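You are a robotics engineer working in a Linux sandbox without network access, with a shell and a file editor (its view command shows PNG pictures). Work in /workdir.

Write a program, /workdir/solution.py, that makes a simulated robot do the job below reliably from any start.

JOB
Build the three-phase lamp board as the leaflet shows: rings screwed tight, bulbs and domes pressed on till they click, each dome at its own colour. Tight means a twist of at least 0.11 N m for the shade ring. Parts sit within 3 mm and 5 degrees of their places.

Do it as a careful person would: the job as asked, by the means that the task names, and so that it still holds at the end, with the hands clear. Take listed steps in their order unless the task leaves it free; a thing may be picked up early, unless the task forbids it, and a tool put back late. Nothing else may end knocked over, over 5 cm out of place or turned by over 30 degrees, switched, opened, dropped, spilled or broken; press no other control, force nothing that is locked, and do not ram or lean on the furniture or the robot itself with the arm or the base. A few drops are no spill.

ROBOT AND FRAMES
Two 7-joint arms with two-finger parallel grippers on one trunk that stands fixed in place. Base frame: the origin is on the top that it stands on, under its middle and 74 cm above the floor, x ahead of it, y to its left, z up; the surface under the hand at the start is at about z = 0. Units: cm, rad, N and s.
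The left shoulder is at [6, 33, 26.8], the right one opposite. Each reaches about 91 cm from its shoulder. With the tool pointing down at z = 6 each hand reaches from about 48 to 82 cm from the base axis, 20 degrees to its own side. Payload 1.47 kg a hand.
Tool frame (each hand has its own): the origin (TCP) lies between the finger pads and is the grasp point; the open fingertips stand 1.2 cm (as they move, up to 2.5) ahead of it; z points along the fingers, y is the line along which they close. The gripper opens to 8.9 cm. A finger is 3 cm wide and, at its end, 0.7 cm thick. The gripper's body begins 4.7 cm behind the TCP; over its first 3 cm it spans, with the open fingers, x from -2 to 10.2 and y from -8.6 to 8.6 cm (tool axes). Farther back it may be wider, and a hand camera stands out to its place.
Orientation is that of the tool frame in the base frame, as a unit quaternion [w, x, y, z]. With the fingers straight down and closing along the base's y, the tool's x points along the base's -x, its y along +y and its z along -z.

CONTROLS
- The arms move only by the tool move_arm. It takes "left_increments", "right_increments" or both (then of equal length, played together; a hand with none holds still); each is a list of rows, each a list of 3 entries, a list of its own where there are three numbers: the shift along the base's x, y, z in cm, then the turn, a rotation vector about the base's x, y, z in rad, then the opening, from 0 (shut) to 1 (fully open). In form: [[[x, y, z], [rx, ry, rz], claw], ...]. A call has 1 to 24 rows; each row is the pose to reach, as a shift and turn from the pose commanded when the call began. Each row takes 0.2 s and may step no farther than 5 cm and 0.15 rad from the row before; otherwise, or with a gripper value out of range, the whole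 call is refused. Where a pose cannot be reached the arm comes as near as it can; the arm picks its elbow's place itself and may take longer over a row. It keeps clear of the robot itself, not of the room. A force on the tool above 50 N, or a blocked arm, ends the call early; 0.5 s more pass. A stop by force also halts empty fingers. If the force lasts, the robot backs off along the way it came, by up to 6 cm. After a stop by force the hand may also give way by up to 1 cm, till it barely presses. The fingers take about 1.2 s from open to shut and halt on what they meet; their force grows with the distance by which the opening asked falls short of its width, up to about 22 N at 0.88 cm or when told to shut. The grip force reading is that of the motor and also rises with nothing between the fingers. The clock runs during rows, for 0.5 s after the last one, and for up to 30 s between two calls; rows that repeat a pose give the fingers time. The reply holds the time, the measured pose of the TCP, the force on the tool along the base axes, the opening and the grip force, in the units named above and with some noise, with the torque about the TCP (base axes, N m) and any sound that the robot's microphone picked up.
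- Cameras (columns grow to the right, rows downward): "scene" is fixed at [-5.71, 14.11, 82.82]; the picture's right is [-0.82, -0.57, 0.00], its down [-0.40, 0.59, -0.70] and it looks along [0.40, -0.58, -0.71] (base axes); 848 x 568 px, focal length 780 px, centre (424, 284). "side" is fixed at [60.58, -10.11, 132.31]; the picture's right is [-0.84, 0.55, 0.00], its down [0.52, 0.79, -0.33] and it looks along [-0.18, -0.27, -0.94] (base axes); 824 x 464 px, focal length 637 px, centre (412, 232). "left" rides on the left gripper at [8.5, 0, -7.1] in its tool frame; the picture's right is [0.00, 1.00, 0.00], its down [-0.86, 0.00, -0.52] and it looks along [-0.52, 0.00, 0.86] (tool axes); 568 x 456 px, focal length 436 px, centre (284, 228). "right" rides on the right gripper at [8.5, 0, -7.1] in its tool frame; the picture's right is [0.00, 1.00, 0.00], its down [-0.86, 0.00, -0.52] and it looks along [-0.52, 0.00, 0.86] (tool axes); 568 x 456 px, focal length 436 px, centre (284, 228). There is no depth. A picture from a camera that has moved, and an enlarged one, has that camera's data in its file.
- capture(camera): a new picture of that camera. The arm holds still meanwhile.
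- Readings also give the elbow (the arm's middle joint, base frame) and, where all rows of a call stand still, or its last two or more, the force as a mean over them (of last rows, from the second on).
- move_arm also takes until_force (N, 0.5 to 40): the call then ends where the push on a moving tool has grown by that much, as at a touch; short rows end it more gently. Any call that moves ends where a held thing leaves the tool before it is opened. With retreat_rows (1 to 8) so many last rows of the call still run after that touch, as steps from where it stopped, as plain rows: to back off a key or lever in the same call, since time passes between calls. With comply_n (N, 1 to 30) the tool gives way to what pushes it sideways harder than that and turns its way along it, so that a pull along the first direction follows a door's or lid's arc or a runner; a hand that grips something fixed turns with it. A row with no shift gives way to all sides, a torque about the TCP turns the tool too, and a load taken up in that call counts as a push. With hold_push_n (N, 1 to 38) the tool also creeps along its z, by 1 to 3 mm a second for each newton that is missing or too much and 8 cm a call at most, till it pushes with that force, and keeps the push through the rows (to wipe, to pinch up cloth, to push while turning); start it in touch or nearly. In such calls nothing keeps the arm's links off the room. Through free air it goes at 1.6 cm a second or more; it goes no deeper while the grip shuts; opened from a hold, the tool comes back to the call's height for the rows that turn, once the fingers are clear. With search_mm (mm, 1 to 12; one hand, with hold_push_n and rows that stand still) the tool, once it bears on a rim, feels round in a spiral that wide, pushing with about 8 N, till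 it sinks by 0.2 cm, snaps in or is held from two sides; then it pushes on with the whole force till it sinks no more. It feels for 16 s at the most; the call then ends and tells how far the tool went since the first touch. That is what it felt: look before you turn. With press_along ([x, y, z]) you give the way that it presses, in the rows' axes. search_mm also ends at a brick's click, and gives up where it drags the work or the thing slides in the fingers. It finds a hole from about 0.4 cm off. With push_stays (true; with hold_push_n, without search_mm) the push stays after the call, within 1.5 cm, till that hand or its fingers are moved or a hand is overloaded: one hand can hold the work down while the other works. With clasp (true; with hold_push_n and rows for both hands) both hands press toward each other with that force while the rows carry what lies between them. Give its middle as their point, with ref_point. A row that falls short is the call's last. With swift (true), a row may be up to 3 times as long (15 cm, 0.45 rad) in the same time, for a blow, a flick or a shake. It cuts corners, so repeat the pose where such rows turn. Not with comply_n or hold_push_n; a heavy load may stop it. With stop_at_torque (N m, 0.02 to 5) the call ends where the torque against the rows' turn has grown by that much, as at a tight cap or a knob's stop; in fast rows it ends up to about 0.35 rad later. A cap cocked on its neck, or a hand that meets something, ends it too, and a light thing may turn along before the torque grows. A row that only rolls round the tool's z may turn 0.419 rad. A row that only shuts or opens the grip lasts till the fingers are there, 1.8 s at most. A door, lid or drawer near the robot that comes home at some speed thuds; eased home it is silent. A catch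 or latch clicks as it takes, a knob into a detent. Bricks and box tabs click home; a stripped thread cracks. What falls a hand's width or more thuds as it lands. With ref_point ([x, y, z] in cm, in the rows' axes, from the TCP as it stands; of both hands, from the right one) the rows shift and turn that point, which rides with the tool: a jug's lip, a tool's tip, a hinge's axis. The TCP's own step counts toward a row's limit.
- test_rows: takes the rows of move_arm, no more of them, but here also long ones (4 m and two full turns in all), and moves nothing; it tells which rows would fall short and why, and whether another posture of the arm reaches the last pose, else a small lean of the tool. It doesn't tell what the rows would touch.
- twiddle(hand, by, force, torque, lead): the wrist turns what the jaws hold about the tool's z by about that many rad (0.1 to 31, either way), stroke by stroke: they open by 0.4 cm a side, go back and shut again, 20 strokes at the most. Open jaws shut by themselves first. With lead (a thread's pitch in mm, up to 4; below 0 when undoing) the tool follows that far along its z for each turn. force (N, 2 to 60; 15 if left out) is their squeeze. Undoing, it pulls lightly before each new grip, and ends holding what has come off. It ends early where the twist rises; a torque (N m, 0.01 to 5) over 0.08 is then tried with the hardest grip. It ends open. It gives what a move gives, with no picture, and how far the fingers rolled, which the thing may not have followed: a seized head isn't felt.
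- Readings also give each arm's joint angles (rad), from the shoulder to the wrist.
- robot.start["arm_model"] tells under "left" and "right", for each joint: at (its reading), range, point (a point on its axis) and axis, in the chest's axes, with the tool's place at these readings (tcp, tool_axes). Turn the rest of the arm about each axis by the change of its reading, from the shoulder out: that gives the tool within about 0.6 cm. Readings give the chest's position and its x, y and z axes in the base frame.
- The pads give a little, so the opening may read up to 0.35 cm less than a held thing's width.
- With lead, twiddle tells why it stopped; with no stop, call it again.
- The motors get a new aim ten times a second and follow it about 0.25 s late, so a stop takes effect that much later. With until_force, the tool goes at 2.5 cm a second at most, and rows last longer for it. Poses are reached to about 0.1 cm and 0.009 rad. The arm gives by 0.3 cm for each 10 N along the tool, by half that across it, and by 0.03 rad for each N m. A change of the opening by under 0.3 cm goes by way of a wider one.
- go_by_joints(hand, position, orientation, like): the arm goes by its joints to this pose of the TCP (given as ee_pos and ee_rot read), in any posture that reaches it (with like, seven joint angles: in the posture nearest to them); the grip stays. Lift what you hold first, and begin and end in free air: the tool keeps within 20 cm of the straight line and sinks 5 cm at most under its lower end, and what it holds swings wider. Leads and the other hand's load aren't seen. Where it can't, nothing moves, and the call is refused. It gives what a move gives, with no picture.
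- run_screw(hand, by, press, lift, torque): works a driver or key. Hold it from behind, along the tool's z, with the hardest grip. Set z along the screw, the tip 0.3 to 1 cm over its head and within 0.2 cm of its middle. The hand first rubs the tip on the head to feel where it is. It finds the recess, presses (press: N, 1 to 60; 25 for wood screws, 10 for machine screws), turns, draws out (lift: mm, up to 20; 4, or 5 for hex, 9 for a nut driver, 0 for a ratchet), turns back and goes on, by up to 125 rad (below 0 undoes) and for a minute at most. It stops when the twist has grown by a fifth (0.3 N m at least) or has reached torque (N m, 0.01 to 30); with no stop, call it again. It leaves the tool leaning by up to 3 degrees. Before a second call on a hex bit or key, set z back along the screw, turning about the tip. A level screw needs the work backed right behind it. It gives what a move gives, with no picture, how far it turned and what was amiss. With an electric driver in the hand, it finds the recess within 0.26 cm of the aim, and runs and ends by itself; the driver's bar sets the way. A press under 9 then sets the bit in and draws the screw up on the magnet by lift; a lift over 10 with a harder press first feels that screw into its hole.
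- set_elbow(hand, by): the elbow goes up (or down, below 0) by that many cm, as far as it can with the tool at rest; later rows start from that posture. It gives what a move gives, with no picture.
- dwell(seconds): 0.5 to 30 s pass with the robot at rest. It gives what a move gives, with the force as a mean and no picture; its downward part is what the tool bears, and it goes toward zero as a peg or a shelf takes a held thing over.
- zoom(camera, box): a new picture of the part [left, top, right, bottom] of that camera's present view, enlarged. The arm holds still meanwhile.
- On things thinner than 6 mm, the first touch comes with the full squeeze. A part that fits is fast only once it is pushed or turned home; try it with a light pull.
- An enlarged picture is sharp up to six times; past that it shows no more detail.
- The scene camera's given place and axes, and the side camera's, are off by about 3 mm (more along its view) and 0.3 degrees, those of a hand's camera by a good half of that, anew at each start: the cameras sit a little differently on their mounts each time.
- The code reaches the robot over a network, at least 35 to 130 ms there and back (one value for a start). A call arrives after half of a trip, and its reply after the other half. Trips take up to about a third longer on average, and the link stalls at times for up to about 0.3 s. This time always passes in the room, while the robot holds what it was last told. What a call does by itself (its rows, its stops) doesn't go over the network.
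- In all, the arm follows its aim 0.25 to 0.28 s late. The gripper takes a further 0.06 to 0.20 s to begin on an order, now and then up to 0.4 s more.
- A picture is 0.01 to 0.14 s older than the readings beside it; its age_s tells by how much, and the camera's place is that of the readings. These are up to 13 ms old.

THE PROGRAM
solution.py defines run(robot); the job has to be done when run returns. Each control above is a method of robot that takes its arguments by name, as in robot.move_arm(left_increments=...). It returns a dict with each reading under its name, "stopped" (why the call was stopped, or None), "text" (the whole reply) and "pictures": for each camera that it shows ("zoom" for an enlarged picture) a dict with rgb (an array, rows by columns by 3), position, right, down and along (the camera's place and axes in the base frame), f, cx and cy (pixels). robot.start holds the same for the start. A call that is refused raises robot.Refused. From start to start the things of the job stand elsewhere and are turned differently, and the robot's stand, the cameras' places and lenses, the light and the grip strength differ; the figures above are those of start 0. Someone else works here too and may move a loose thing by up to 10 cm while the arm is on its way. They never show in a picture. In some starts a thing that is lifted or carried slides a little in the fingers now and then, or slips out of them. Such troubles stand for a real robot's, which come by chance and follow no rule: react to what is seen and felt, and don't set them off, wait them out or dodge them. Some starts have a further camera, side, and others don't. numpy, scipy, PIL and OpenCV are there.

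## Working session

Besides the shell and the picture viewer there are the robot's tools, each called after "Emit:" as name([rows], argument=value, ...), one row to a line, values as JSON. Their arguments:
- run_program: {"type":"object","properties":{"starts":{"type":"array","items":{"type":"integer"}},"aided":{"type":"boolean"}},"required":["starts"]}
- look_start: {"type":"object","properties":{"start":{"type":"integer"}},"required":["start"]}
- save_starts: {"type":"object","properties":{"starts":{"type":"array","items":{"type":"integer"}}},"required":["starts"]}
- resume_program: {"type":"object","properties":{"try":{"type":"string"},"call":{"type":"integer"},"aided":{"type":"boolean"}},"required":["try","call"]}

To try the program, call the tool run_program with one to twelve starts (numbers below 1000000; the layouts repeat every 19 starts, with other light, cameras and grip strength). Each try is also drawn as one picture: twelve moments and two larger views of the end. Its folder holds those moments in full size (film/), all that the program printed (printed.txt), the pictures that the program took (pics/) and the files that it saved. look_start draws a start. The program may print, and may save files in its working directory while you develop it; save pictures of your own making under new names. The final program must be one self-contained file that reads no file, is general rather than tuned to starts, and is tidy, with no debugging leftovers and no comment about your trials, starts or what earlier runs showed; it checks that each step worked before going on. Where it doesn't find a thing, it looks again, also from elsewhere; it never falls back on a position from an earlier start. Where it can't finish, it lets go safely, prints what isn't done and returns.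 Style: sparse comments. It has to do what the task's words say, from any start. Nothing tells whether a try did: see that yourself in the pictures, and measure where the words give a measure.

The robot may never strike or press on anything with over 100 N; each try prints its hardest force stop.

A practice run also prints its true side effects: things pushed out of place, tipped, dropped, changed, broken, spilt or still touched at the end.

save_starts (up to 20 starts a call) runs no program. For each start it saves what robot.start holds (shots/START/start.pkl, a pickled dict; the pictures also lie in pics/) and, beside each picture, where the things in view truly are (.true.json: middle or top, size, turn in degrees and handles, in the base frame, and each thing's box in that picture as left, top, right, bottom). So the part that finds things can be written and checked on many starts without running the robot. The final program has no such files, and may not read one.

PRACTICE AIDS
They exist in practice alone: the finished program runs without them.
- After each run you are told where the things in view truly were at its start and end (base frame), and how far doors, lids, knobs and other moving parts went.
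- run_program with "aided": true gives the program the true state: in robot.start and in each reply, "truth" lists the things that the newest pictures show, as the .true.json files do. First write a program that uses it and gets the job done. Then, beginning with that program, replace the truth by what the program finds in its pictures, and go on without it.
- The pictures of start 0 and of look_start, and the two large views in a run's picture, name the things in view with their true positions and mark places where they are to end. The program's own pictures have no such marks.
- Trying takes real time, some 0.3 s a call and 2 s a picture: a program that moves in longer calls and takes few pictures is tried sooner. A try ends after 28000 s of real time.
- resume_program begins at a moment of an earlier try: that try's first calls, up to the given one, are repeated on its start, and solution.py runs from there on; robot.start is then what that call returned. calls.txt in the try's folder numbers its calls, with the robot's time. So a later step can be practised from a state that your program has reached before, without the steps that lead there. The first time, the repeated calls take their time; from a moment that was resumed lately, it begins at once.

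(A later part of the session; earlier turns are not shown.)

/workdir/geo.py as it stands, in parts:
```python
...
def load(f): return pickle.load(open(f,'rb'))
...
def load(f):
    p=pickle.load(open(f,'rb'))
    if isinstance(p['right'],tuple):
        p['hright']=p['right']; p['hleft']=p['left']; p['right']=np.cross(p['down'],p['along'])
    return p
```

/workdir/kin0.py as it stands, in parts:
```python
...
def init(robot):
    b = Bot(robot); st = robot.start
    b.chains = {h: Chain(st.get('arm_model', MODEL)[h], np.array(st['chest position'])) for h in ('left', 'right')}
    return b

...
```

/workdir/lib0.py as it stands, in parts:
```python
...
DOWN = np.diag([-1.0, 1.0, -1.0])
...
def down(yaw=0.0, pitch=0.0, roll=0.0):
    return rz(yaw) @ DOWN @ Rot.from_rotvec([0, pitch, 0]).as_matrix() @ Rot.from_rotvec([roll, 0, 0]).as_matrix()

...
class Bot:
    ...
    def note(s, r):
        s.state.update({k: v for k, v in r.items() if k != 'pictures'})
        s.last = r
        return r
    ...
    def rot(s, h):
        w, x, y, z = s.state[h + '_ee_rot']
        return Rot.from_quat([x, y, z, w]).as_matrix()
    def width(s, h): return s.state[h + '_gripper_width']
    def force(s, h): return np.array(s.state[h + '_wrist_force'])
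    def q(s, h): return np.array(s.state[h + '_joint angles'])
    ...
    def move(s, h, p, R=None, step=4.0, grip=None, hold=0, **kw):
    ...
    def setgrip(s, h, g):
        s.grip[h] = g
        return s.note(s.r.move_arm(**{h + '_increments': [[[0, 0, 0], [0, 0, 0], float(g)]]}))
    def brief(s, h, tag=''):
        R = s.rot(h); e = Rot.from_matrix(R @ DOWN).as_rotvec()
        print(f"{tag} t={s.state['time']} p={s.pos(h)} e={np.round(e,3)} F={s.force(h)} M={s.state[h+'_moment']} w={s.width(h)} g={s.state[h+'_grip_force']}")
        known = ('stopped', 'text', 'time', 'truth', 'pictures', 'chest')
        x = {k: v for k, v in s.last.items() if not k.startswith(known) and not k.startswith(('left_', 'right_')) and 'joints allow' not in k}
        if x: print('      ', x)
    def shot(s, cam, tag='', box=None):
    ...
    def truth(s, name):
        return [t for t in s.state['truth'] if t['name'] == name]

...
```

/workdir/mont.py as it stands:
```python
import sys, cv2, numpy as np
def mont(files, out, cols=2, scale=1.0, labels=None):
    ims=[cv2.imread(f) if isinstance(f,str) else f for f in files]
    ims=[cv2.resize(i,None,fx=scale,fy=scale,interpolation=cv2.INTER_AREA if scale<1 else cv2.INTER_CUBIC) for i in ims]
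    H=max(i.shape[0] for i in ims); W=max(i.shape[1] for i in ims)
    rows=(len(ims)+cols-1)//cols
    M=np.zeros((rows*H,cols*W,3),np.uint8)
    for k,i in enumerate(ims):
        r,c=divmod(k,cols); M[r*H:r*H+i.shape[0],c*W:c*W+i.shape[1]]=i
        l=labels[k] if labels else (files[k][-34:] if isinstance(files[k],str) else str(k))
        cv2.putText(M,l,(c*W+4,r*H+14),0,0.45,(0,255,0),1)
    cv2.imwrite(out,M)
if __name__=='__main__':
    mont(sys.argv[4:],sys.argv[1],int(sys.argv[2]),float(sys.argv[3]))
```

Emit:
resume_program(try="009_start3", call=82, aided=true)

```text
start 3: the program ran to its end; ended at 174 s after 54 calls; force stops 1, the hardest at 60 N; side effects: pl plate is still touched; pl ring is still touched; picture: runs/010_start3/film.png
truly, at the start (base frame, cm): lamp board middle [35.1, -22.0, 3.5], turned -94.0 degrees; front plate middle [19.7, -18.5, 1.4], turned -87.0 degrees; guard bow middle [34.2, -40.5, 6.6], turned -10.0 degrees; shade ring middle [12.5, -7.6, 0.6], turned -9.0 degrees; push-in bulb middle [50.7, -12.7, 2.3], turned -117.0 degrees; red lamp dome middle [40.2, 8.6, 2.9], turned 128.0 degrees; shade ring middle [28.1, -1.8, 0.6], turned 53.0 degrees; push-in bulb middle [50.5, -18.1, 2.3], turned -95.0 degrees; yellow lamp dome middle [55.0, 8.1, 2.9], turned -153.0 degrees; shade ring middle [46.1, 1.2, 0.6], turned -117.0 degrees; push-in bulb middle [43.2, -22.2, 2.3], turned 180.0 degrees; blue lamp dome middle [22.3, 5.1, 2.9], turned -99.0 degrees; guard stand middle [34.2, -40.5, 1.8], turned -10.0 degrees; lamp board leaflet middle [63.4, -19.5, 13.3], turned -90.0 degrees; bulb block middle [45.6, -17.3, 0.7], turned -85.0 degrees; fan regulator middle [45.0, 24.3, 2.0], turned -90.0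 degrees
truly, at the end (base frame, cm): lamp board middle [26.0, -22.5, 3.5], turned -61.0 degrees; front plate middle [26.0, -22.6, 4.2], turned -61.0 degrees; guard bow middle [34.2, -40.5, 6.6], turned -10.0 degrees; shade ring middle [12.5, -7.6, 0.6], turned -9.0 degrees; push-in bulb middle [50.7, -12.7, 2.3], turned -117.0 degrees; red lamp dome middle [40.2, 8.6, 2.9], turned 128.0 degrees; shade ring middle [23.1, -17.2, 5.0], turned 166.0 degrees; push-in bulb middle [50.5, -18.1, 2.3], turned -95.0 degrees; yellow lamp dome middle [55.0, 8.1, 2.9], turned -153.0 degrees; shade ring middle [46.1, 1.2, 0.6], turned -117.0 degrees; push-in bulb middle [43.2, -22.2, 2.3], turned 180.0 degrees; blue lamp dome middle [22.3, 5.1, 2.9], turned -99.0 degrees; plate rest middle [15.3, -21.1, 0.6], turned -60.0 degrees; bulb block middle [45.6, -17.3, 0.7], turned -85.0 degrees; guard stand middle [34.2, -40.5, 1.8], turned -10.0 degrees; neon indicator middle [26.0, 17.0, 1.1], turned -94.0 degrees
he amount asked; the commanded pose is now the measured one
    shade ring [([22.7, -17.5, 5.1], -158.0, 0, [4.5, 5.7])] [([25.7, -22.6, 3.5], -60.0)]
0 -0.964 [0.21, -0.04, 0.0] [0.06, -0.1, 0.0] [-2.1  0.7  0.3] 3.88 -160.0 -60.0 -100.0 None
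1 -0.998 [0.06, -0.2, -0.01] [0.08, -0.24, 0.01] [-0.1 -0.7 -0.6] 3.88 -162.0 -60.0 -102.0 None
2 -1.038 [0.07, -0.27, -0.04] [0.13, -0.26, -0.04] [-0.2  0.6  0.5] 3.88 -165.0 -60.0 -105.0 None
3 -1.076 [0.11, -0.14, -0.02] [0.12, -0.11, 0.0] [ 0.1 -0.6  0.6] 3.88 -167.0 -60.0 -107.0 None
4 -1.114 [-0.04, 0.01, -0.02] [0.08, -0.09, 0.04] [-2.   0.5  1.3] 3.88 -169.0 -60.0 -109.0 None
5 -1.158 [0.08, -0.11, 0.01] [0.01, -0.12, 0.01] [-1.2 -0.2 -1.3] 3.88 -171.0 -60.0 -111.0 None
6 -1.196 [0.03, -0.27, 0.04] [0.01, -0.24, 0.01] [0.3 0.9 0.6] 3.88 -174.0 -60.0 -114.0 None
7 -1.233 [0.08, -0.2, 0.03] [0.04, -0.24, 0.0] [-0.6 -0.6  0.4] 3.88 -176.0 -60.0 -116.0 None
8 -1.275 [-0.06, -0.16, 0.02] [-0.02, -0.31, -0.05] [ 2.2 -1.2 -0.5] 3.88 -178.0 -61.0 -117.0 None
9 -1.311 [0.09, -0.28, 0.0] [0.08, -0.29, 0.0] [-0.8 -0.2 -0.1] 3.88 180.0 -61.0 241.0 None
10 -1.357 [0.0, -0.3, 0.05] [0.05, -0.31, -0.02] [0.8 1.2 0.3] 3.88 177.0 -61.0 238.0 None
11 -1.395 [0.0, -0.04, 0.02] [0.0, -0.02, 0.03] [-1.4 -1.7 -0.2] 3.88 175.0 -61.0 236.0 None
12 -1.43 [-0.04, -0.31, 0.02] [-0.03, -0.3, 0.0] [-0.6  1.8  0.4] 3.88 173.0 -61.0 234.0 None
13 -1.469 [-0.11, -0.29, -0.01] [-0.03, -0.3, 0.02] [ 0.  -0.3 -0.2] 3.88 171.0 -61.0 232.0 None
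14 -1.513 [0.06, -0.19, 0.02] [0.06, -0.24, 0.03] [-0.4  0.6 -0.3] 3.88 168.0 -61.0 229.0 None
15 -1.553 [-0.08, -0.26, 0.04] [-0.05, -0.26, 0.03] [-0.1  0.3 -0.1] 3.88 166.0 -61.0 227.0 None
time: 173.9
left_ee_pos: [23.29, -17.83, 7.3]
left_ee_rot: [-0.121, 0.698, 0.703, 0.064]
left_wrist_force: [-0.1, 0.3, -0.1]
left_mean force: [-0.76, 0.64, 0.11]
left_moment: [-0.05, -0.26, 0.03]
left_gripper_width: 3.88
left_grip_force: 27.2
left_joint angles: [0.396, 1.176, 1.328, 1.534, -1.011, 1.595, -2.882]
left_elbow: [29.4, 17.67, 36.91]
right_ee_pos: [44.97, -38.0, 44.97]
right_ee_rot: [-0.002, 0.25, 0.968, 0.002]
right_wrist_force: [0.3, -0.1, 0.1]
right_mean force: [0.17, -0.01, -0.33]
right_moment: [0.05, -0.01, 0.01]
right_gripper_width: 8.87
right_grip_force: 0.0
right_joint angles: [-0.133, -0.202, 0.003, 1.613, 0.003, 1.735, -2.766]
right_elbow: [5.52, -32.81, 56.66]
chest position: [-0.0, 0.02, 26.79]
chest axes: [[1.0, 0.0, 0.0], [0.0, 1.0, 0.0], [0.0, 0.0, 1.0]]
stops so far: 1, the hardest at 60 N
```

```bash
cd /workdir; ls; cat lib0.py; cat kin0.py; cat exp.py
```

```text
exp.py
geo.py
kin0.py
lib0.py
mont.py
pics
runs
shots
solution.py
sph.py
start0
v
import numpy as np, cv2, json, time, pickle
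from scipy.spatial.transform import Rotation as Rot

DOWN = np.diag([-1.0, 1.0, -1.0])

def rz(a):
    return Rot.from_rotvec([0, 0, a]).as_matrix()

def down(yaw=0.0, pitch=0.0, roll=0.0):
    return rz(yaw) @ DOWN @ Rot.from_rotvec([0, pitch, 0]).as_matrix() @ Rot.from_rotvec([roll, 0, 0]).as_matrix()

def quat(R):
    q = Rot.from_matrix(R).as_quat()
    return [float(q[3]), float(q[0]), float(q[1]), float(q[2])]

class Bot:
    def __init__(s, robot):
        s.r = robot; s.state = dict(robot.start); s.grip = {}
        for h in ('left', 'right'):
            s.grip[h] = 1.0 if s.width(h) > 8.5 else 0.0
        s.log = []
    def note(s, r):
        s.state.update({k: v for k, v in r.items() if k != 'pictures'})
        s.last = r
        return r
    def pos(s, h): return np.array(s.state[h + '_ee_pos'], float)
    def rot(s, h):
        w, x, y, z = s.state[h + '_ee_rot']
        return Rot.from_quat([x, y, z, w]).as_matrix()
    def width(s, h): return s.state[h + '_gripper_width']
    def force(s, h): return np.array(s.state[h + '_wrist_force'])
    def q(s, h): return np.array(s.state[h + '_joint angles'])
    def rows(s, h, p, R, step=4.0, turn=0.13, grip=None):
        d = np.array(p, float) - s.pos(h)
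        w = Rot.from_matrix(R @ s.rot(h).T).as_rotvec()
        n = max(1, int(np.ceil(max(np.linalg.norm(d) / step, np.linalg.norm(w) / turn))))
        g = s.grip[h] if grip is None else grip
        return [[(d * k / n).tolist(), (w * k / n).tolist(), float(g)] for k in range(1, n + 1)]
    def move(s, h, p, R=None, step=4.0, grip=None, hold=0, **kw):
        R = s.rot(h) if R is None else R
        if grip is not None: s.grip[h] = grip
        for _ in range(8):
            rows = s.rows(h, p, R, step)
            rows += [rows[-1]] * hold
            r = s.note(s.r.move_arm(**{h + '_increments': rows[:24]}, **kw))
            if len(rows) <= 24 or r['stopped']: break
        if r['stopped']: print('   stopped:', r['stopped'][:90])
        if r['stopped'] and 'blocked' in r['stopped']: raise SystemExit
        return r
    def fine(s, h, p, R, n=3, tol=0.02):
        for _ in range(n):
            e = np.linalg.norm(s.pos(h) - p); a = Rot.from_matrix(R @ s.rot(h).T).magnitude()
            if e < tol and a < 0.002: break
            s.move(h, p, R)
    def setgrip(s, h, g):
        s.grip[h] = g
        return s.note(s.r.move_arm(**{h + '_increments': [[[0, 0, 0], [0, 0, 0], float(g)]]}))
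    def brief(s, h, tag=''):
        R = s.rot(h); e = Rot.from_matrix(R @ DOWN).as_rotvec()
        print(f"{tag} t={s.state['time']} p={s.pos(h)} e={np.round(e,3)} F={s.force(h)} M={s.state[h+'_moment']} w={s.width(h)} g={s.state[h+'_grip_force']}")
        known = ('stopped', 'text', 'time', 'truth', 'pictures', 'chest')
        x = {k: v for k, v in s.last.items() if not k.startswith(known) and not k.startswith(('left_', 'right_')) and 'joints allow' not in k}
        if x: print('      ', x)
    def shot(s, cam, tag='', box=None):
        r = s.r.capture(camera=cam) if box is None else s.r.zoom(camera=cam, box=[float(b) for b in box])
        p = list(r['pictures'].values())[0]
        if 'truth' in r: s.state['truth'] = r['truth']
        if tag:
            rec = dict(p); rec['truth'] = r.get('truth')
            for h in ('left', 'right'): rec['h' + h] = (s.pos(h), s.rot(h), s.width(h))
            pickle.dump(rec, open(tag + '.pkl', 'wb'))
            cv2.imwrite(tag + '.png', p['rgb'][:, :, ::-1])
        return p
    def truth(s, name):
        return [t for t in s.state['truth'] if t['name'] == name]

def project(pic, P):
    d = np.asarray(P, float) - pic['position']
    z = d @ pic['along']
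    return np.stack([pic['cx'] + pic['f'] * (d @ pic['right']) / z, pic['cy'] + pic['f'] * (d @ pic['down']) / z], -1)

def box_at(pic, P, half):
    u, v = project(pic, P)
    H, W = pic['rgb'].shape[:2]
    return [max(0, u - half * W / H), max(0, v - half), min(W, u + half * W / H), min(H, v + half)]

CAM = np.array([8.5, 0, -7.1]); ALONG = np.array([-0.517, 0, 0.856])
def view_pose(P, R, dist):
    return np.array(P, float) - R @ (CAM + dist * ALONG)

class Chain:
    def __init__(s, model, chest):
        s.at = np.array(model['at']); s.range = np.array(model['range'])
        s.pt = np.array(model['point']) + chest
        s.ax = np.array(model['axis']); s.ax /= np.linalg.norm(s.ax, axis=1)[:, None]
        s.tcp = np.array(model['tcp']) + chest
        s.R = Rot.from_matrix(np.array(model['tool_axes']).T).as_matrix()
    def fk(s, q):
        R = np.eye(3); t = np.zeros(3); P = []; A = []
        for i in range(7):
            P.append(R @ s.pt[i] + t); A.append(R @ s.ax[i])
            Ri = cv2.Rodrigues(s.ax[i] * (q[i] - s.at[i]))[0]
            t = t + R @ (s.pt[i] - Ri @ s.pt[i]); R = R @ Ri
        return R @ s.tcp + t, R @ s.R, np.array(P), np.array(A)
    def ik(s, p, R, q0, free=(0, 1, 3, 4, 5, 6)):
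        q = np.array(q0, float); free = list(free)
        for _ in range(60):
            x, Q, P, A = s.fk(q)
            e = np.r_[p - x, 30 * cv2.Rodrigues(R @ Q.T)[0].ravel()]
            if np.linalg.norm(e) < 0.005: break
            J = np.r_[np.cross(A, x - P).T, 30 * A.T][:, free]
            d = J.T @ np.linalg.solve(J @ J.T + 0.5 * np.eye(6), e)
            q[free] += d * min(1, 0.4 / np.abs(d).max())
        else:
            return None
        q = (q + np.pi) % (2 * np.pi) - np.pi
        return q

def natural(c, h, p, R, q3=0.0):
    sgn = 1 if h == 'right' else -1
    W = np.array(p) - 24.7 * R[:, 2] - c.pt[0]
    az = np.arctan2(W[1], W[0])
    yaw = np.arctan2(-R[1, 0], -R[0, 0])
    q0 = [sgn * az, -0.2, q3, 2.2, 0, 1.1, sgn * (np.pi + az - yaw)]
    q = c.ik(np.array(p, float), R, q0)
    if q is None: return None
    return q

def goto(b, h, p, R, q3=0.0):
    c = Chain(b.r.start['arm_model'][h], np.array(b.r.start['chest position'])) if not hasattr(b, 'chains') else b.chains[h]
    q = natural(c, h, p, R, q3)
    try:
        r = b.note(b.r.go_by_joints(hand=h, position=[float(x) for x in p], orientation=quat(R), like=[float(x) for x in q]))
        print('goto', h, np.round(p, 1), 'q', np.round(q, 2), 'got', np.round(b.q(h), 2), 'err', np.round(b.pos(h) - p, 2), r['time'], r['stopped'])
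        return True
    except b.r.Refused as e:
        print('goto refused', h, np.round(p, 1), np.round(q, 2), e)
        return False

def tip(w):
    return np.sqrt(30.25 - (3.5465 - (8.89 - w) / 2) ** 2) - 3.004

def init(robot):
    b = Bot(robot); st = robot.start
    b.chains = {h: Chain(st.get('arm_model', MODEL)[h], np.array(st['chest position'])) for h in ('left', 'right')}
    return b

def tr(b, name, cam='scene'):
    b.shot(cam)
    print('   truth', [(t['centre'], t['yaw'], t['tilt'], t['foot_top_z']) for t in b.truth(name)])

def lower(b, h, p, R, f, step=0.5, **kw):
    r = b.move(h, p, R, step=step, until_force=f, **kw); b.brief(h, 'lower'); return r

MODEL = {'left': {'at': [0.17261, 0.18378, 0.34819, 1.44827, -0.06266, 1.52053, -2.62306], 'range': [[-3.05433, 3.05433], [-2.02458, 2.05949], [-3.05433, 3.05433], [-0.05236, 3.15905], [-3.05433, 3.05433], [-1.65806, 3.10669], [-3.05433, 3.05433]], 'point': [[6.0, 33.0, 0.0], [6.0, 33.0, 0.0], [11.27, 32.08, 28.81], [15.74, 29.48, 27.91], [46.03, 12.76, 33.91], [46.03, 12.76, 33.91], [52.63, 8.99, 24.21]], 'axis': [[0.0, 0.0, -1.0], [0.1718, 0.9851, 0.0], [-0.18, 0.0314, -0.9832], [0.4919, 0.8684, -0.0623], [-0.8675, 0.495, 0.0503], [0.4956, 0.8686, 0.0002], [0.0, -0.0002, 1.0]], 'slides': [False, False, False, False, False, False, False], 'tcp': [52.63, 8.99, 9.23], 'tool_axes': [[-1.0, 0.0, 0.0], [0.0, 1.0, 0.0002], [0.0, 0.0002, -1.0]]}, 'right': {'at': [-0.98995, -0.45413, 0.76777, 2.20802, 0.32306, 1.28596, 2.77246], 'range': [[-3.05433, 3.05433], [-2.02458, 2.05949], [-3.05433, 3.05433], [-0.05236, 3.15905], [-3.05433, 3.05433], [-1.65806, 3.10669], [-3.05433, 3.05433]], 'point': [[6.0, -33.0, 0.0], [6.0, -33.0, 0.0], [-1.05, -22.25, 26.33], [3.86, -23.09, 27.99], [37.33, -33.4, 25.42], [37.33, -33.4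, 25.42], [44.41, -36.14, 15.72]], 'axis': [[0.0, 0.0, 1.0], [0.836, 0.5488, 0.0], [-0.2408, 0.3668, 0.8986], [0.2589, 0.9166, -0.3047], [0.8951, -0.3463, -0.281], [0.3608, 0.9326, 0.0], [0.0, 0.0, -1.0]], 'slides': [False, False, False, False, False, False, False], 'tcp': [44.42, -36.14, 0.74], 'tool_axes': [[-1.0, 0.0001, 0.0], [0.0001, 1.0, 0.0], [0.0, 0.0, -1.0]]}}
B = np.array([35.08, -22.03, 0]); by = np.radians(-93.7); u = np.array([np.cos(by), np.sin(by), 0])
def still(b, h, n=2, g=None, **kw):
    if g is not None: b.grip[h] = g
    return b.note(b.r.move_arm(**{h + '_increments': [[[0, 0, 0], [0, 0, 0], b.grip[h]]] * n}, **kw))
def see(b, h, name='shade ring', z=2):
    b.shot(h); print('   ', name, [(t['centre'], t['yaw'], t['tilt'], t['foot_top_z']) for t in b.truth(name) if t['centre'][2] > z], [(t['centre'], t['yaw']) for t in b.truth('lamp board')])
def run(robot):
    b = init(robot); h = 'left'
    b.grip['right'] = 1
    H = np.array([35.03, -16.57, 0])
    b.setgrip(h, 0.55); goto(b, h, H + [0, 0, 7.3], down(2.0)); b.setgrip(h, 0); b.brief(h, 'regrip'); see(b, h)
    rows = [[[0, 0, -0.2 * 0.15 * i / 6.28], [0, 0, -0.15 * i], 0] for i in range(1, 11)]
    r = b.note(robot.move_arm(left_increments=rows, stop_at_torque=0.08)); b.brief(h, 'turn'); print(r['stopped']); see(b, h)
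    for k in range(16):
        b.note(robot.move_arm(left_increments=[[[0, 0, 0], [0, 0, -0.04], 0]] * 3)); m1 = b.state['left_moment']
        b.note(robot.dwell(seconds=1)); m2 = b.state['left_moment']
        b.shot(h); t = [t for t in b.truth('shade ring') if t['centre'][2] > 2][0]; bd = b.truth('lamp board')[0]
        print(k, np.round(Rot.from_matrix(b.rot(h) @ DOWN).as_rotvec()[2], 3), m1, m2, b.force(h), b.width(h), t['yaw'], bd['yaw'], t['yaw'] - bd['yaw'], r.get('sound'))
    print(b.last['text'])
```

```bash
cd /workdir; head -c 5000 runs/010_start3/printed.txt; echo; cat sph.py; cat geo.py
```

```text
goto left [ 35.  -16.6   7.3] q [ 1.04  0.53  0.    1.78  0.    0.83 -0.1 ] got [ 0.27  1.17  1.32  1.63 -0.91  1.42 -2.31] err [-11.66  -1.05  -0.39] 124.9 stopped (left hand): the force on the tool passed its limit at 60 N (the readings are from after the stop); the commanded pose is now the measured one
regrip t=126.6 p=[ 23.24 -17.85   7.33] e=[ 0.037  0.282 -0.901] F=[ 0.6  0.3 13.4] M=[0.12, -0.22, -0.03] w=3.88 g=27.6
       {'stops so far': '1, the hardest at 60 N'}
    shade ring [([22.7, -17.5, 5.1], -157.0, 0, [4.5, 5.7])] [([25.7, -22.7, 3.5], -60.0)]
turn t=127.6 p=[ 23.2  -17.83   7.33] e=[ 0.046  0.281 -0.919] F=[0.3 0.3 2.2] M=[0.02, -0.09, -0.01] w=3.88 g=27.0
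       {'stops so far': '1, the hardest at 60 N'}
stopped in row 2 (left hand): the torque grew by the amount asked; the commanded pose is now the measured one
    shade ring [([22.7, -17.5, 5.1], -158.0, 0, [4.5, 5.7])] [([25.7, -22.6, 3.5], -60.0)]
0 -0.964 [0.21, -0.04, 0.0] [0.06, -0.1, 0.0] [-2.1  0.7  0.3] 3.88 -160.0 -60.0 -100.0 None
1 -0.998 [0.06, -0.2, -0.01] [0.08, -0.24, 0.01] [-0.1 -0.7 -0.6] 3.88 -162.0 -60.0 -102.0 None
2 -1.038 [0.07, -0.27, -0.04] [0.13, -0.26, -0.04] [-0.2  0.6  0.5] 3.88 -165.0 -60.0 -105.0 None
3 -1.076 [0.11, -0.14, -0.02] [0.12, -0.11, 0.0] [ 0.1 -0.6  0.6] 3.88 -167.0 -60.0 -107.0 None
4 -1.114 [-0.04, 0.01, -0.02] [0.08, -0.09, 0.04] [-2.   0.5  1.3] 3.88 -169.0 -60.0 -109.0 None
5 -1.158 [0.08, -0.11, 0.01] [0.01, -0.12, 0.01] [-1.2 -0.2 -1.3] 3.88 -171.0 -60.0 -111.0 None
6 -1.196 [0.03, -0.27, 0.04] [0.01, -0.24, 0.01] [0.3 0.9 0.6] 3.88 -174.0 -60.0 -114.0 None
7 -1.233 [0.08, -0.2, 0.03] [0.04, -0.24, 0.0] [-0.6 -0.6  0.4] 3.88 -176.0 -60.0 -116.0 None
8 -1.275 [-0.06, -0.16, 0.02] [-0.02, -0.31, -0.05] [ 2.2 -1.2 -0.5] 3.88 -178.0 -61.0 -117.0 None
9 -1.311 [0.09, -0.28, 0.0] [0.08, -0.29, 0.0] [-0.8 -0.2 -0.1] 3.88 180.0 -61.0 241.0 None
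10 -1.357 [0.0, -0.3, 0.05] [0.05, -0.31, -0.02] [0.8 1.2 0.3] 3.88 177.0 -61.0 238.0 None
11 -1.395 [0.0, -0.04, 0.02] [0.0, -0.02, 0.03] [-1.4 -1.7 -0.2] 3.88 175.0 -61.0 236.0 None
12 -1.43 [-0.04, -0.31, 0.02] [-0.03, -0.3, 0.0] [-0.6  1.8  0.4] 3.88 173.0 -61.0 234.0 None
13 -1.469 [-0.11, -0.29, -0.01] [-0.03, -0.3, 0.02] [ 0.  -0.3 -0.2] 3.88 171.0 -61.0 232.0 None
14 -1.513 [0.06, -0.19, 0.02] [0.06, -0.24, 0.03] [-0.4  0.6 -0.3] 3.88 168.0 -61.0 229.0 None
15 -1.553 [-0.08, -0.26, 0.04] [-0.05, -0.26, 0.03] [-0.1  0.3 -0.1] 3.88 166.0 -61.0 227.0 None
time: 173.9
left_ee_pos: [23.29, -17.83, 7.3]
left_ee_rot: [-0.121, 0.698, 0.703, 0.064]
left_wrist_force: [-0.1, 0.3, -0.1]
left_mean force: [-0.76, 0.64, 0.11]
left_moment: [-0.05, -0.26, 0.03]
left_gripper_width: 3.88
left_grip_force: 27.2
left_joint angles: [0.396, 1.176, 1.328, 1.534, -1.011, 1.595, -2.882]
left_elbow: [29.4, 17.67, 36.91]
right_ee_pos: [44.97, -38.0, 44.97]
right_ee_rot: [-0.002, 0.25, 0.968, 0.002]
right_wrist_force: [0.3, -0.1, 0.1]
right_mean force: [0.17, -0.01, -0.33]
right_moment: [0.05, -0.01, 0.01]
right_gripper_width: 8.87
right_grip_force: 0.0
right_joint angles: [-0.133, -0.202, 0.003, 1.613, 0.003, 1.735, -2.766]
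right_elbow: [5.52, -32.81, 56.66]
chest position: [-0.0, 0.02, 26.79]
chest axes: [[1.0, 0.0, 0.0], [0.0, 1.0, 0.0], [0.0, 0.0, 1.0]]
stops so far: 1, the hardest at 60 N

def line(k,a,b,n):
    return [[k,*(np.array(a)+(np.array(b)-np.array(a))*t)] for t in np.linspace(0,1,n)]
SP=np.array(line(0,(0,0,-24,5),(0,0,-12,4.8),4)
 +line(1,(0,-1,-8,4.8),(0,-1,0,5.3),3)+line(1,(0,4,0,5.0),(0,4,0,5.0),1)
 +line(2,(0,8.5,0,5.3),(0,8.5,11,4.8),4)+line(2,(0,4,13,4.8),(0,0,14,5),2)+line(2,(0,0,18,4.8),(0,0,18,4.8),1)
 +line(3,(1,0,22,4.7),(5.25,1,29.3,4.7),3)+line(3,(5.25,-4,29.3,4.6),(5.25,-4,29.3,4.6),1)
 +line(4,(5.25,-8,29.3,4.6),(-2.5,-8,40,4.4),4)+line(4,(-2.5,-4,41,4.4),(-2.5,0,41,4.5),2)+line(4,(-2.5,0,46,4.4),(-2.5,0,46,4.4),1)
 +line(5,(-2.5,-1,50,4.2),(-2.5,-6.5,57,3.3),3)+line(5,(-2.5,-6,63.5,4.2),(-2.5,-6,63.5,4.2),1)
 +line(6,(-2.5,0,63.5,4.5),(-10.1,0,63.5,4.4),3)+line(6,(-10.1,0,60.5,4.2),(-10.1,0,70,4.2),3))
def spheres(c,q,h):
    Rs=[np.eye(3)];ts=[np.zeros(3)];R=np.eye(3);t=np.zeros(3)
    x,Q,P,A=c.fk(np.zeros(7)); m=np.array([1,1 if h=='right' else -1,1])
    for i in range(7):
        Ri=cv2.Rodrigues(A[i]*q[i])[0]; t=t+R@(P[i]-Ri@P[i]);R=R@Ri;Rs.append(R);ts.append(t)
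    return np.array([np.r_[Rs[int(s[0])]@(s[1:4]*m+P[0])+ts[int(s[0])],s[4]] for s in SP])
def overlay(pic,S):
    im=np.ascontiguousarray(pic['rgb'][:,:,::-1]).copy()
    cols=[(0,0,255),(0,160,0),(255,0,0),(0,160,255),(255,0,255),(200,200,0),(0,0,0)]
    for k,s in enumerate(S):
        z=(s[:3]-pic['position'])@pic['along']
        if z>5: cv2.circle(im,tuple(map(int,project(pic,s[:3]))),int(pic['f']*s[3]/z),cols[int(SP[k%len(SP),0])],1)
    return im
exec(open('/workdir/lib0.py').read()); exec(open('/workdir/kin0.py').read())
np.set_printoptions(precision=2,suppress=True)
from mont import mont
def load(f): return pickle.load(open(f,'rb'))
def grid(pic, O, ex, ey, rx, ry, step=2, lab=2):
    im=np.ascontiguousarray(pic['rgb'][:,:,::-1]).copy(); ov=im.copy()
    for a in np.arange(rx[0],rx[1]+.01,step):
        p=project(pic,[O+a*ex+ry[0]*ey,O+a*ex+ry[1]*ey]); cv2.line(ov,tuple(map(int,p[0])),tuple(map(int,p[1])),(0,255,0) if abs(a)>1e-6 else (0,0,255),1)
        if round(a/step)%lab==0: cv2.putText(im,f'{a:g}',(int(p[1][0])-6,int(p[1][1])+12),0,0.4,(0,255,255),1)
    for a in np.arange(ry[0],ry[1]+.01,step):
        p=project(pic,[O+a*ey+rx[0]*ex,O+a*ey+rx[1]*ex]); cv2.line(ov,tuple(map(int,p[0])),tuple(map(int,p[1])),(0,255,0) if abs(a)>1e-6 else (0,0,255),1)
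        if round(a/step)%lab==0: cv2.putText(im,f'{a:g}',(int(p[0][0])-22,int(p[0][1])+4),0,0.4,(0,255,255),1)
    return cv2.addWeighted(im,0.7,ov,0.3,0)
def ray(pic,u,v):
    d=pic['along']+pic['right']*(u-pic['cx'])/pic['f']+pic['down']*(v-pic['cy'])/pic['f']; return d/np.linalg.norm(d)
def onz(pic,u,v,z):
    d=ray(pic,u,v); return pic['position']+d*(z-pic['position'][2])/d[2]
def tri(obs):
    A=np.zeros((3,3));b=np.zeros(3)
    for pic,u,v in obs:
        d=ray(pic,u,v);M=np.eye(3)-np.outer(d,d);A+=M;b+=M@pic['position']
    return np.linalg.solve(A,b)
def load(f):
    p=pickle.load(open(f,'rb'))
    if isinstance(p['right'],tuple):
        p['hright']=p['right']; p['hleft']=p['left']; p['right']=np.cross(p['down'],p['along'])
    return p
```

View /workdir/start0/pics/000_scene.png

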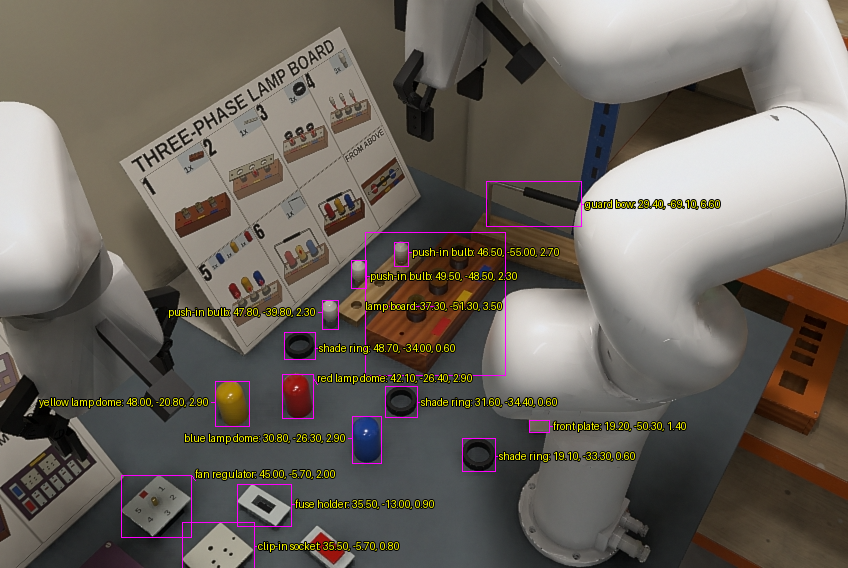

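```bash
cd /workdir; ls shots/3 shots/3/pics runs runs/007_start3 runs/009_start3; python3 -c "
import json,glob
d=json.load(open(glob.glob('shots/3/pics/*scene.true.json')[0]))
for t in (d if isinstance(d,list) else d.get('things',d)): print(t)
"; tail -15 runs/009_start3/calls.txt
```

```text
runs:
002_start0
003_start16
004_start3
005_start3
006_start3
007_start3
008_start3
009_start3
010_start3

runs/007_start3:
calls.txt
film
film.png
pics
plate_done.pkl
plate_done.png
plate_grip.pkl
plate_grip.png
plate_on.pkl
plate_on.png
plate_over.pkl
plate_over.png
printed.txt
ring_grip.pkl
ring_grip.png
ring_on.pkl
ring_on.png
ring_over.pkl
ring_over.png
ring_turned.pkl
ring_turned.png
s_plate_over.pkl
s_plate_over.png
solution.py

runs/009_start3:
calls.txt
film
film.png
pics
printed.txt
solution.py

shots/3:
pics
start.pkl

shots/3/pics:
000_left.json
000_left.png
000_left.true.json
000_right.json
000_right.png
000_right.true.json
000_scene.json
000_scene.png
000_scene.true.json
000_side.json
000_side.png
000_side.true.json
{'name': 'lamp board', 'centre': [35.1, -22.0, 3.5], 'size': [23.0, 9.6, 7.0], 'yaw': -94.0, 'tilt': 0, 'foot_top_z': [0.0, 7.0], 'box': [296, 236, 390, 371]}
{'name': 'front plate', 'centre': [19.7, -18.5, 1.4], 'size': [22.4, 5.6, 0.4], 'yaw': -87.0, 'tilt': 0, 'foot_top_z': [1.2, 1.6], 'box': [407, 246, 501, 353]}
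{'name': 'guard bow', 'centre': [34.2, -40.5, 6.6], 'size': [20.2, 1.4, 12.3], 'yaw': -10.0, 'tilt': 0, 'foot_top_z': [0.4, 12.7], 'box': [248, 164, 382, 223]}
{'name': 'shade ring', 'centre': [12.5, -7.6, 0.6], 'size': [4.0, 4.0, 1.2], 'yaw': -9.0, 'tilt': 0, 'foot_top_z': [0.0, 1.2], 'box': [512, 326, 543, 352]}
{'name': 'push-in bulb', 'centre': [50.7, -12.7, 2.3], 'size': [2.1, 2.1, 4.6], 'yaw': -117.0, 'tilt': 0, 'foot_top_z': [0.0, 4.7], 'box': [224, 350, 243, 382]}
{'name': 'red lamp dome', 'centre': [40.2, 8.6, 2.9], 'size': [3.4, 3.4, 5.7], 'yaw': 128.0, 'tilt': 0, 'foot_top_z': [0.0, 5.7], 'box': [337, 455, 371, 508]}
{'name': 'shade ring', 'centre': [28.1, -1.8, 0.6], 'size': [4.0, 4.0, 1.2], 'yaw': 53.0, 'tilt': 0, 'foot_top_z': [0.0, 1.2], 'box': [414, 382, 447, 412]}
{'name': 'push-in bulb', 'centre': [50.5, -18.1, 2.3], 'size': [2.1, 2.1, 4.6], 'yaw': -95.0, 'tilt': 0, 'foot_top_z': [0.0, 4.7], 'box': [222, 322, 240, 352]}
{'name': 'yellow lamp dome', 'centre': [55.0, 8.1, 2.9], 'size': [3.4, 3.4, 5.7], 'yaw': -153.0, 'tilt': 0, 'foot_top_z': [0.0, 5.7], 'box': [193, 486, 235, 542]}
{'name': 'shade ring', 'centre': [46.1, 1.2, 0.6], 'size': [4.0, 4.0, 1.2], 'yaw': -117.0, 'tilt': 0, 'foot_top_z': [0.0, 1.2], 'box': [272, 435, 309, 469]}
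{'name': 'push-in bulb', 'centre': [43.2, -22.2, 2.3], 'size': [2.1, 2.1, 4.6], 'yaw': 180.0, 'tilt': 0, 'foot_top_z': [0.0, 4.7], 'box': [273, 291, 290, 322]}
{'name': 'blue lamp dome', 'centre': [22.3, 5.1, 2.9], 'size': [3.4, 3.4, 5.7], 'yaw': -99.0, 'tilt': 0, 'foot_top_z': [0.0, 5.7], 'box': [481, 393, 512, 443]}
{'name': 'guard stand', 'centre': [34.2, -40.5, 1.8], 'size': [23.0, 5.0, 3.6], 'yaw': -10.0, 'tilt': 0, 'foot_top_z': [0.0, 3.6], 'box': [245, 203, 393, 250]}
{'name': 'lamp board leaflet', 'centre': [63.4, -19.5, 13.3], 'size': [42.0, 19.3, 26.5], 'yaw': -90.0, 'tilt': 0, 'foot_top_z': [0.0, 26.5], 'box': [0, 154, 223, 520]}
{'name': 'bulb block', 'centre': [45.6, -17.3, 0.7], 'size': [16.0, 4.0, 1.4], 'yaw': -85.0, 'tilt': 0, 'foot_top_z': [0.0, 1.4], 'box': [244, 299, 302, 391]}
{'name': 'fan regulator', 'centre': [45.0, 24.3, 2.0], 'size': [5.6, 5.4, 4.0], 'yaw': -90.0, 'tilt': 0, 'foot_top_z': [0.0, 4.0]}
93 139.5 s move_arm
94 140.9 s move_arm
95 141.0 s capture
96 142.4 s move_arm
97 143.8 s move_arm
98 143.9 s capture
99 145.3 s move_arm
100 146.7 s move_arm
101 146.8 s capture
102 148.2 s move_arm
103 149.6 s move_arm
104 149.7 s capture
105 151.1 s move_arm
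106 152.5 s move_arm
107 152.6 s capture
```

```bash
cd /workdir; cat > exp.py <<'EOF'
def ringstate(b,h):
    b.shot(h); t = [t for t in b.truth('shade ring') if t['centre'][2] > 2][0]; bd = b.truth('lamp board')[0]
    return (t['yaw'], bd['yaw'], t['yaw'] - bd['yaw'], t['foot_top_z'], bd['centre'][:2])
def run(robot):
    b = init(robot); h = 'left'
    b.grip['right'] = 1
    H = np.array([35.03, -16.57, 0])
    b.setgrip(h, 0.55); b.brief(h,'open'); print(b.q(h))
    b.move(h, H+[0,0,7.3], down(0.0)); b.move(h, H+[0,0,7.3], down(1.5)); b.move(h, H+[0,0,7.3], down(1.5)); b.brief(h,'back'); print(b.q(h), ringstate(b,h))
    b.setgrip(h, 0); b.brief(h, 'regrip'); print(ringstate(b,h))
    rows = [[[0, 0, -0.2 * 0.15 * i / 6.28], [0, 0, -0.15 * i], 0] for i in range(1, 10)]
    r = b.note(robot.move_arm(left_increments=rows)); b.brief(h, 'turn'); print(r['stopped'], ringstate(b,h))
    for k in range(22):
        r=b.note(robot.move_arm(left_increments=[[[0, 0, 0], [0, 0, -0.04], 0]] * 3)); m1 = b.state['left_moment']
        b.note(robot.dwell(seconds=1)); m2 = b.state['left_moment']
        print(k, np.round(Rot.from_matrix(b.rot(h) @ DOWN).as_rotvec()[2], 3), m1, m2, b.force(h), b.width(h), ringstate(b,h), [k for k in r if not k.startswith(('left','right','chest','time','text','stop','pict'))])
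    print(b.last['text'])
EOF
cat lib0.py kin0.py exp.py > solution.py
```

```text
(no output)
```

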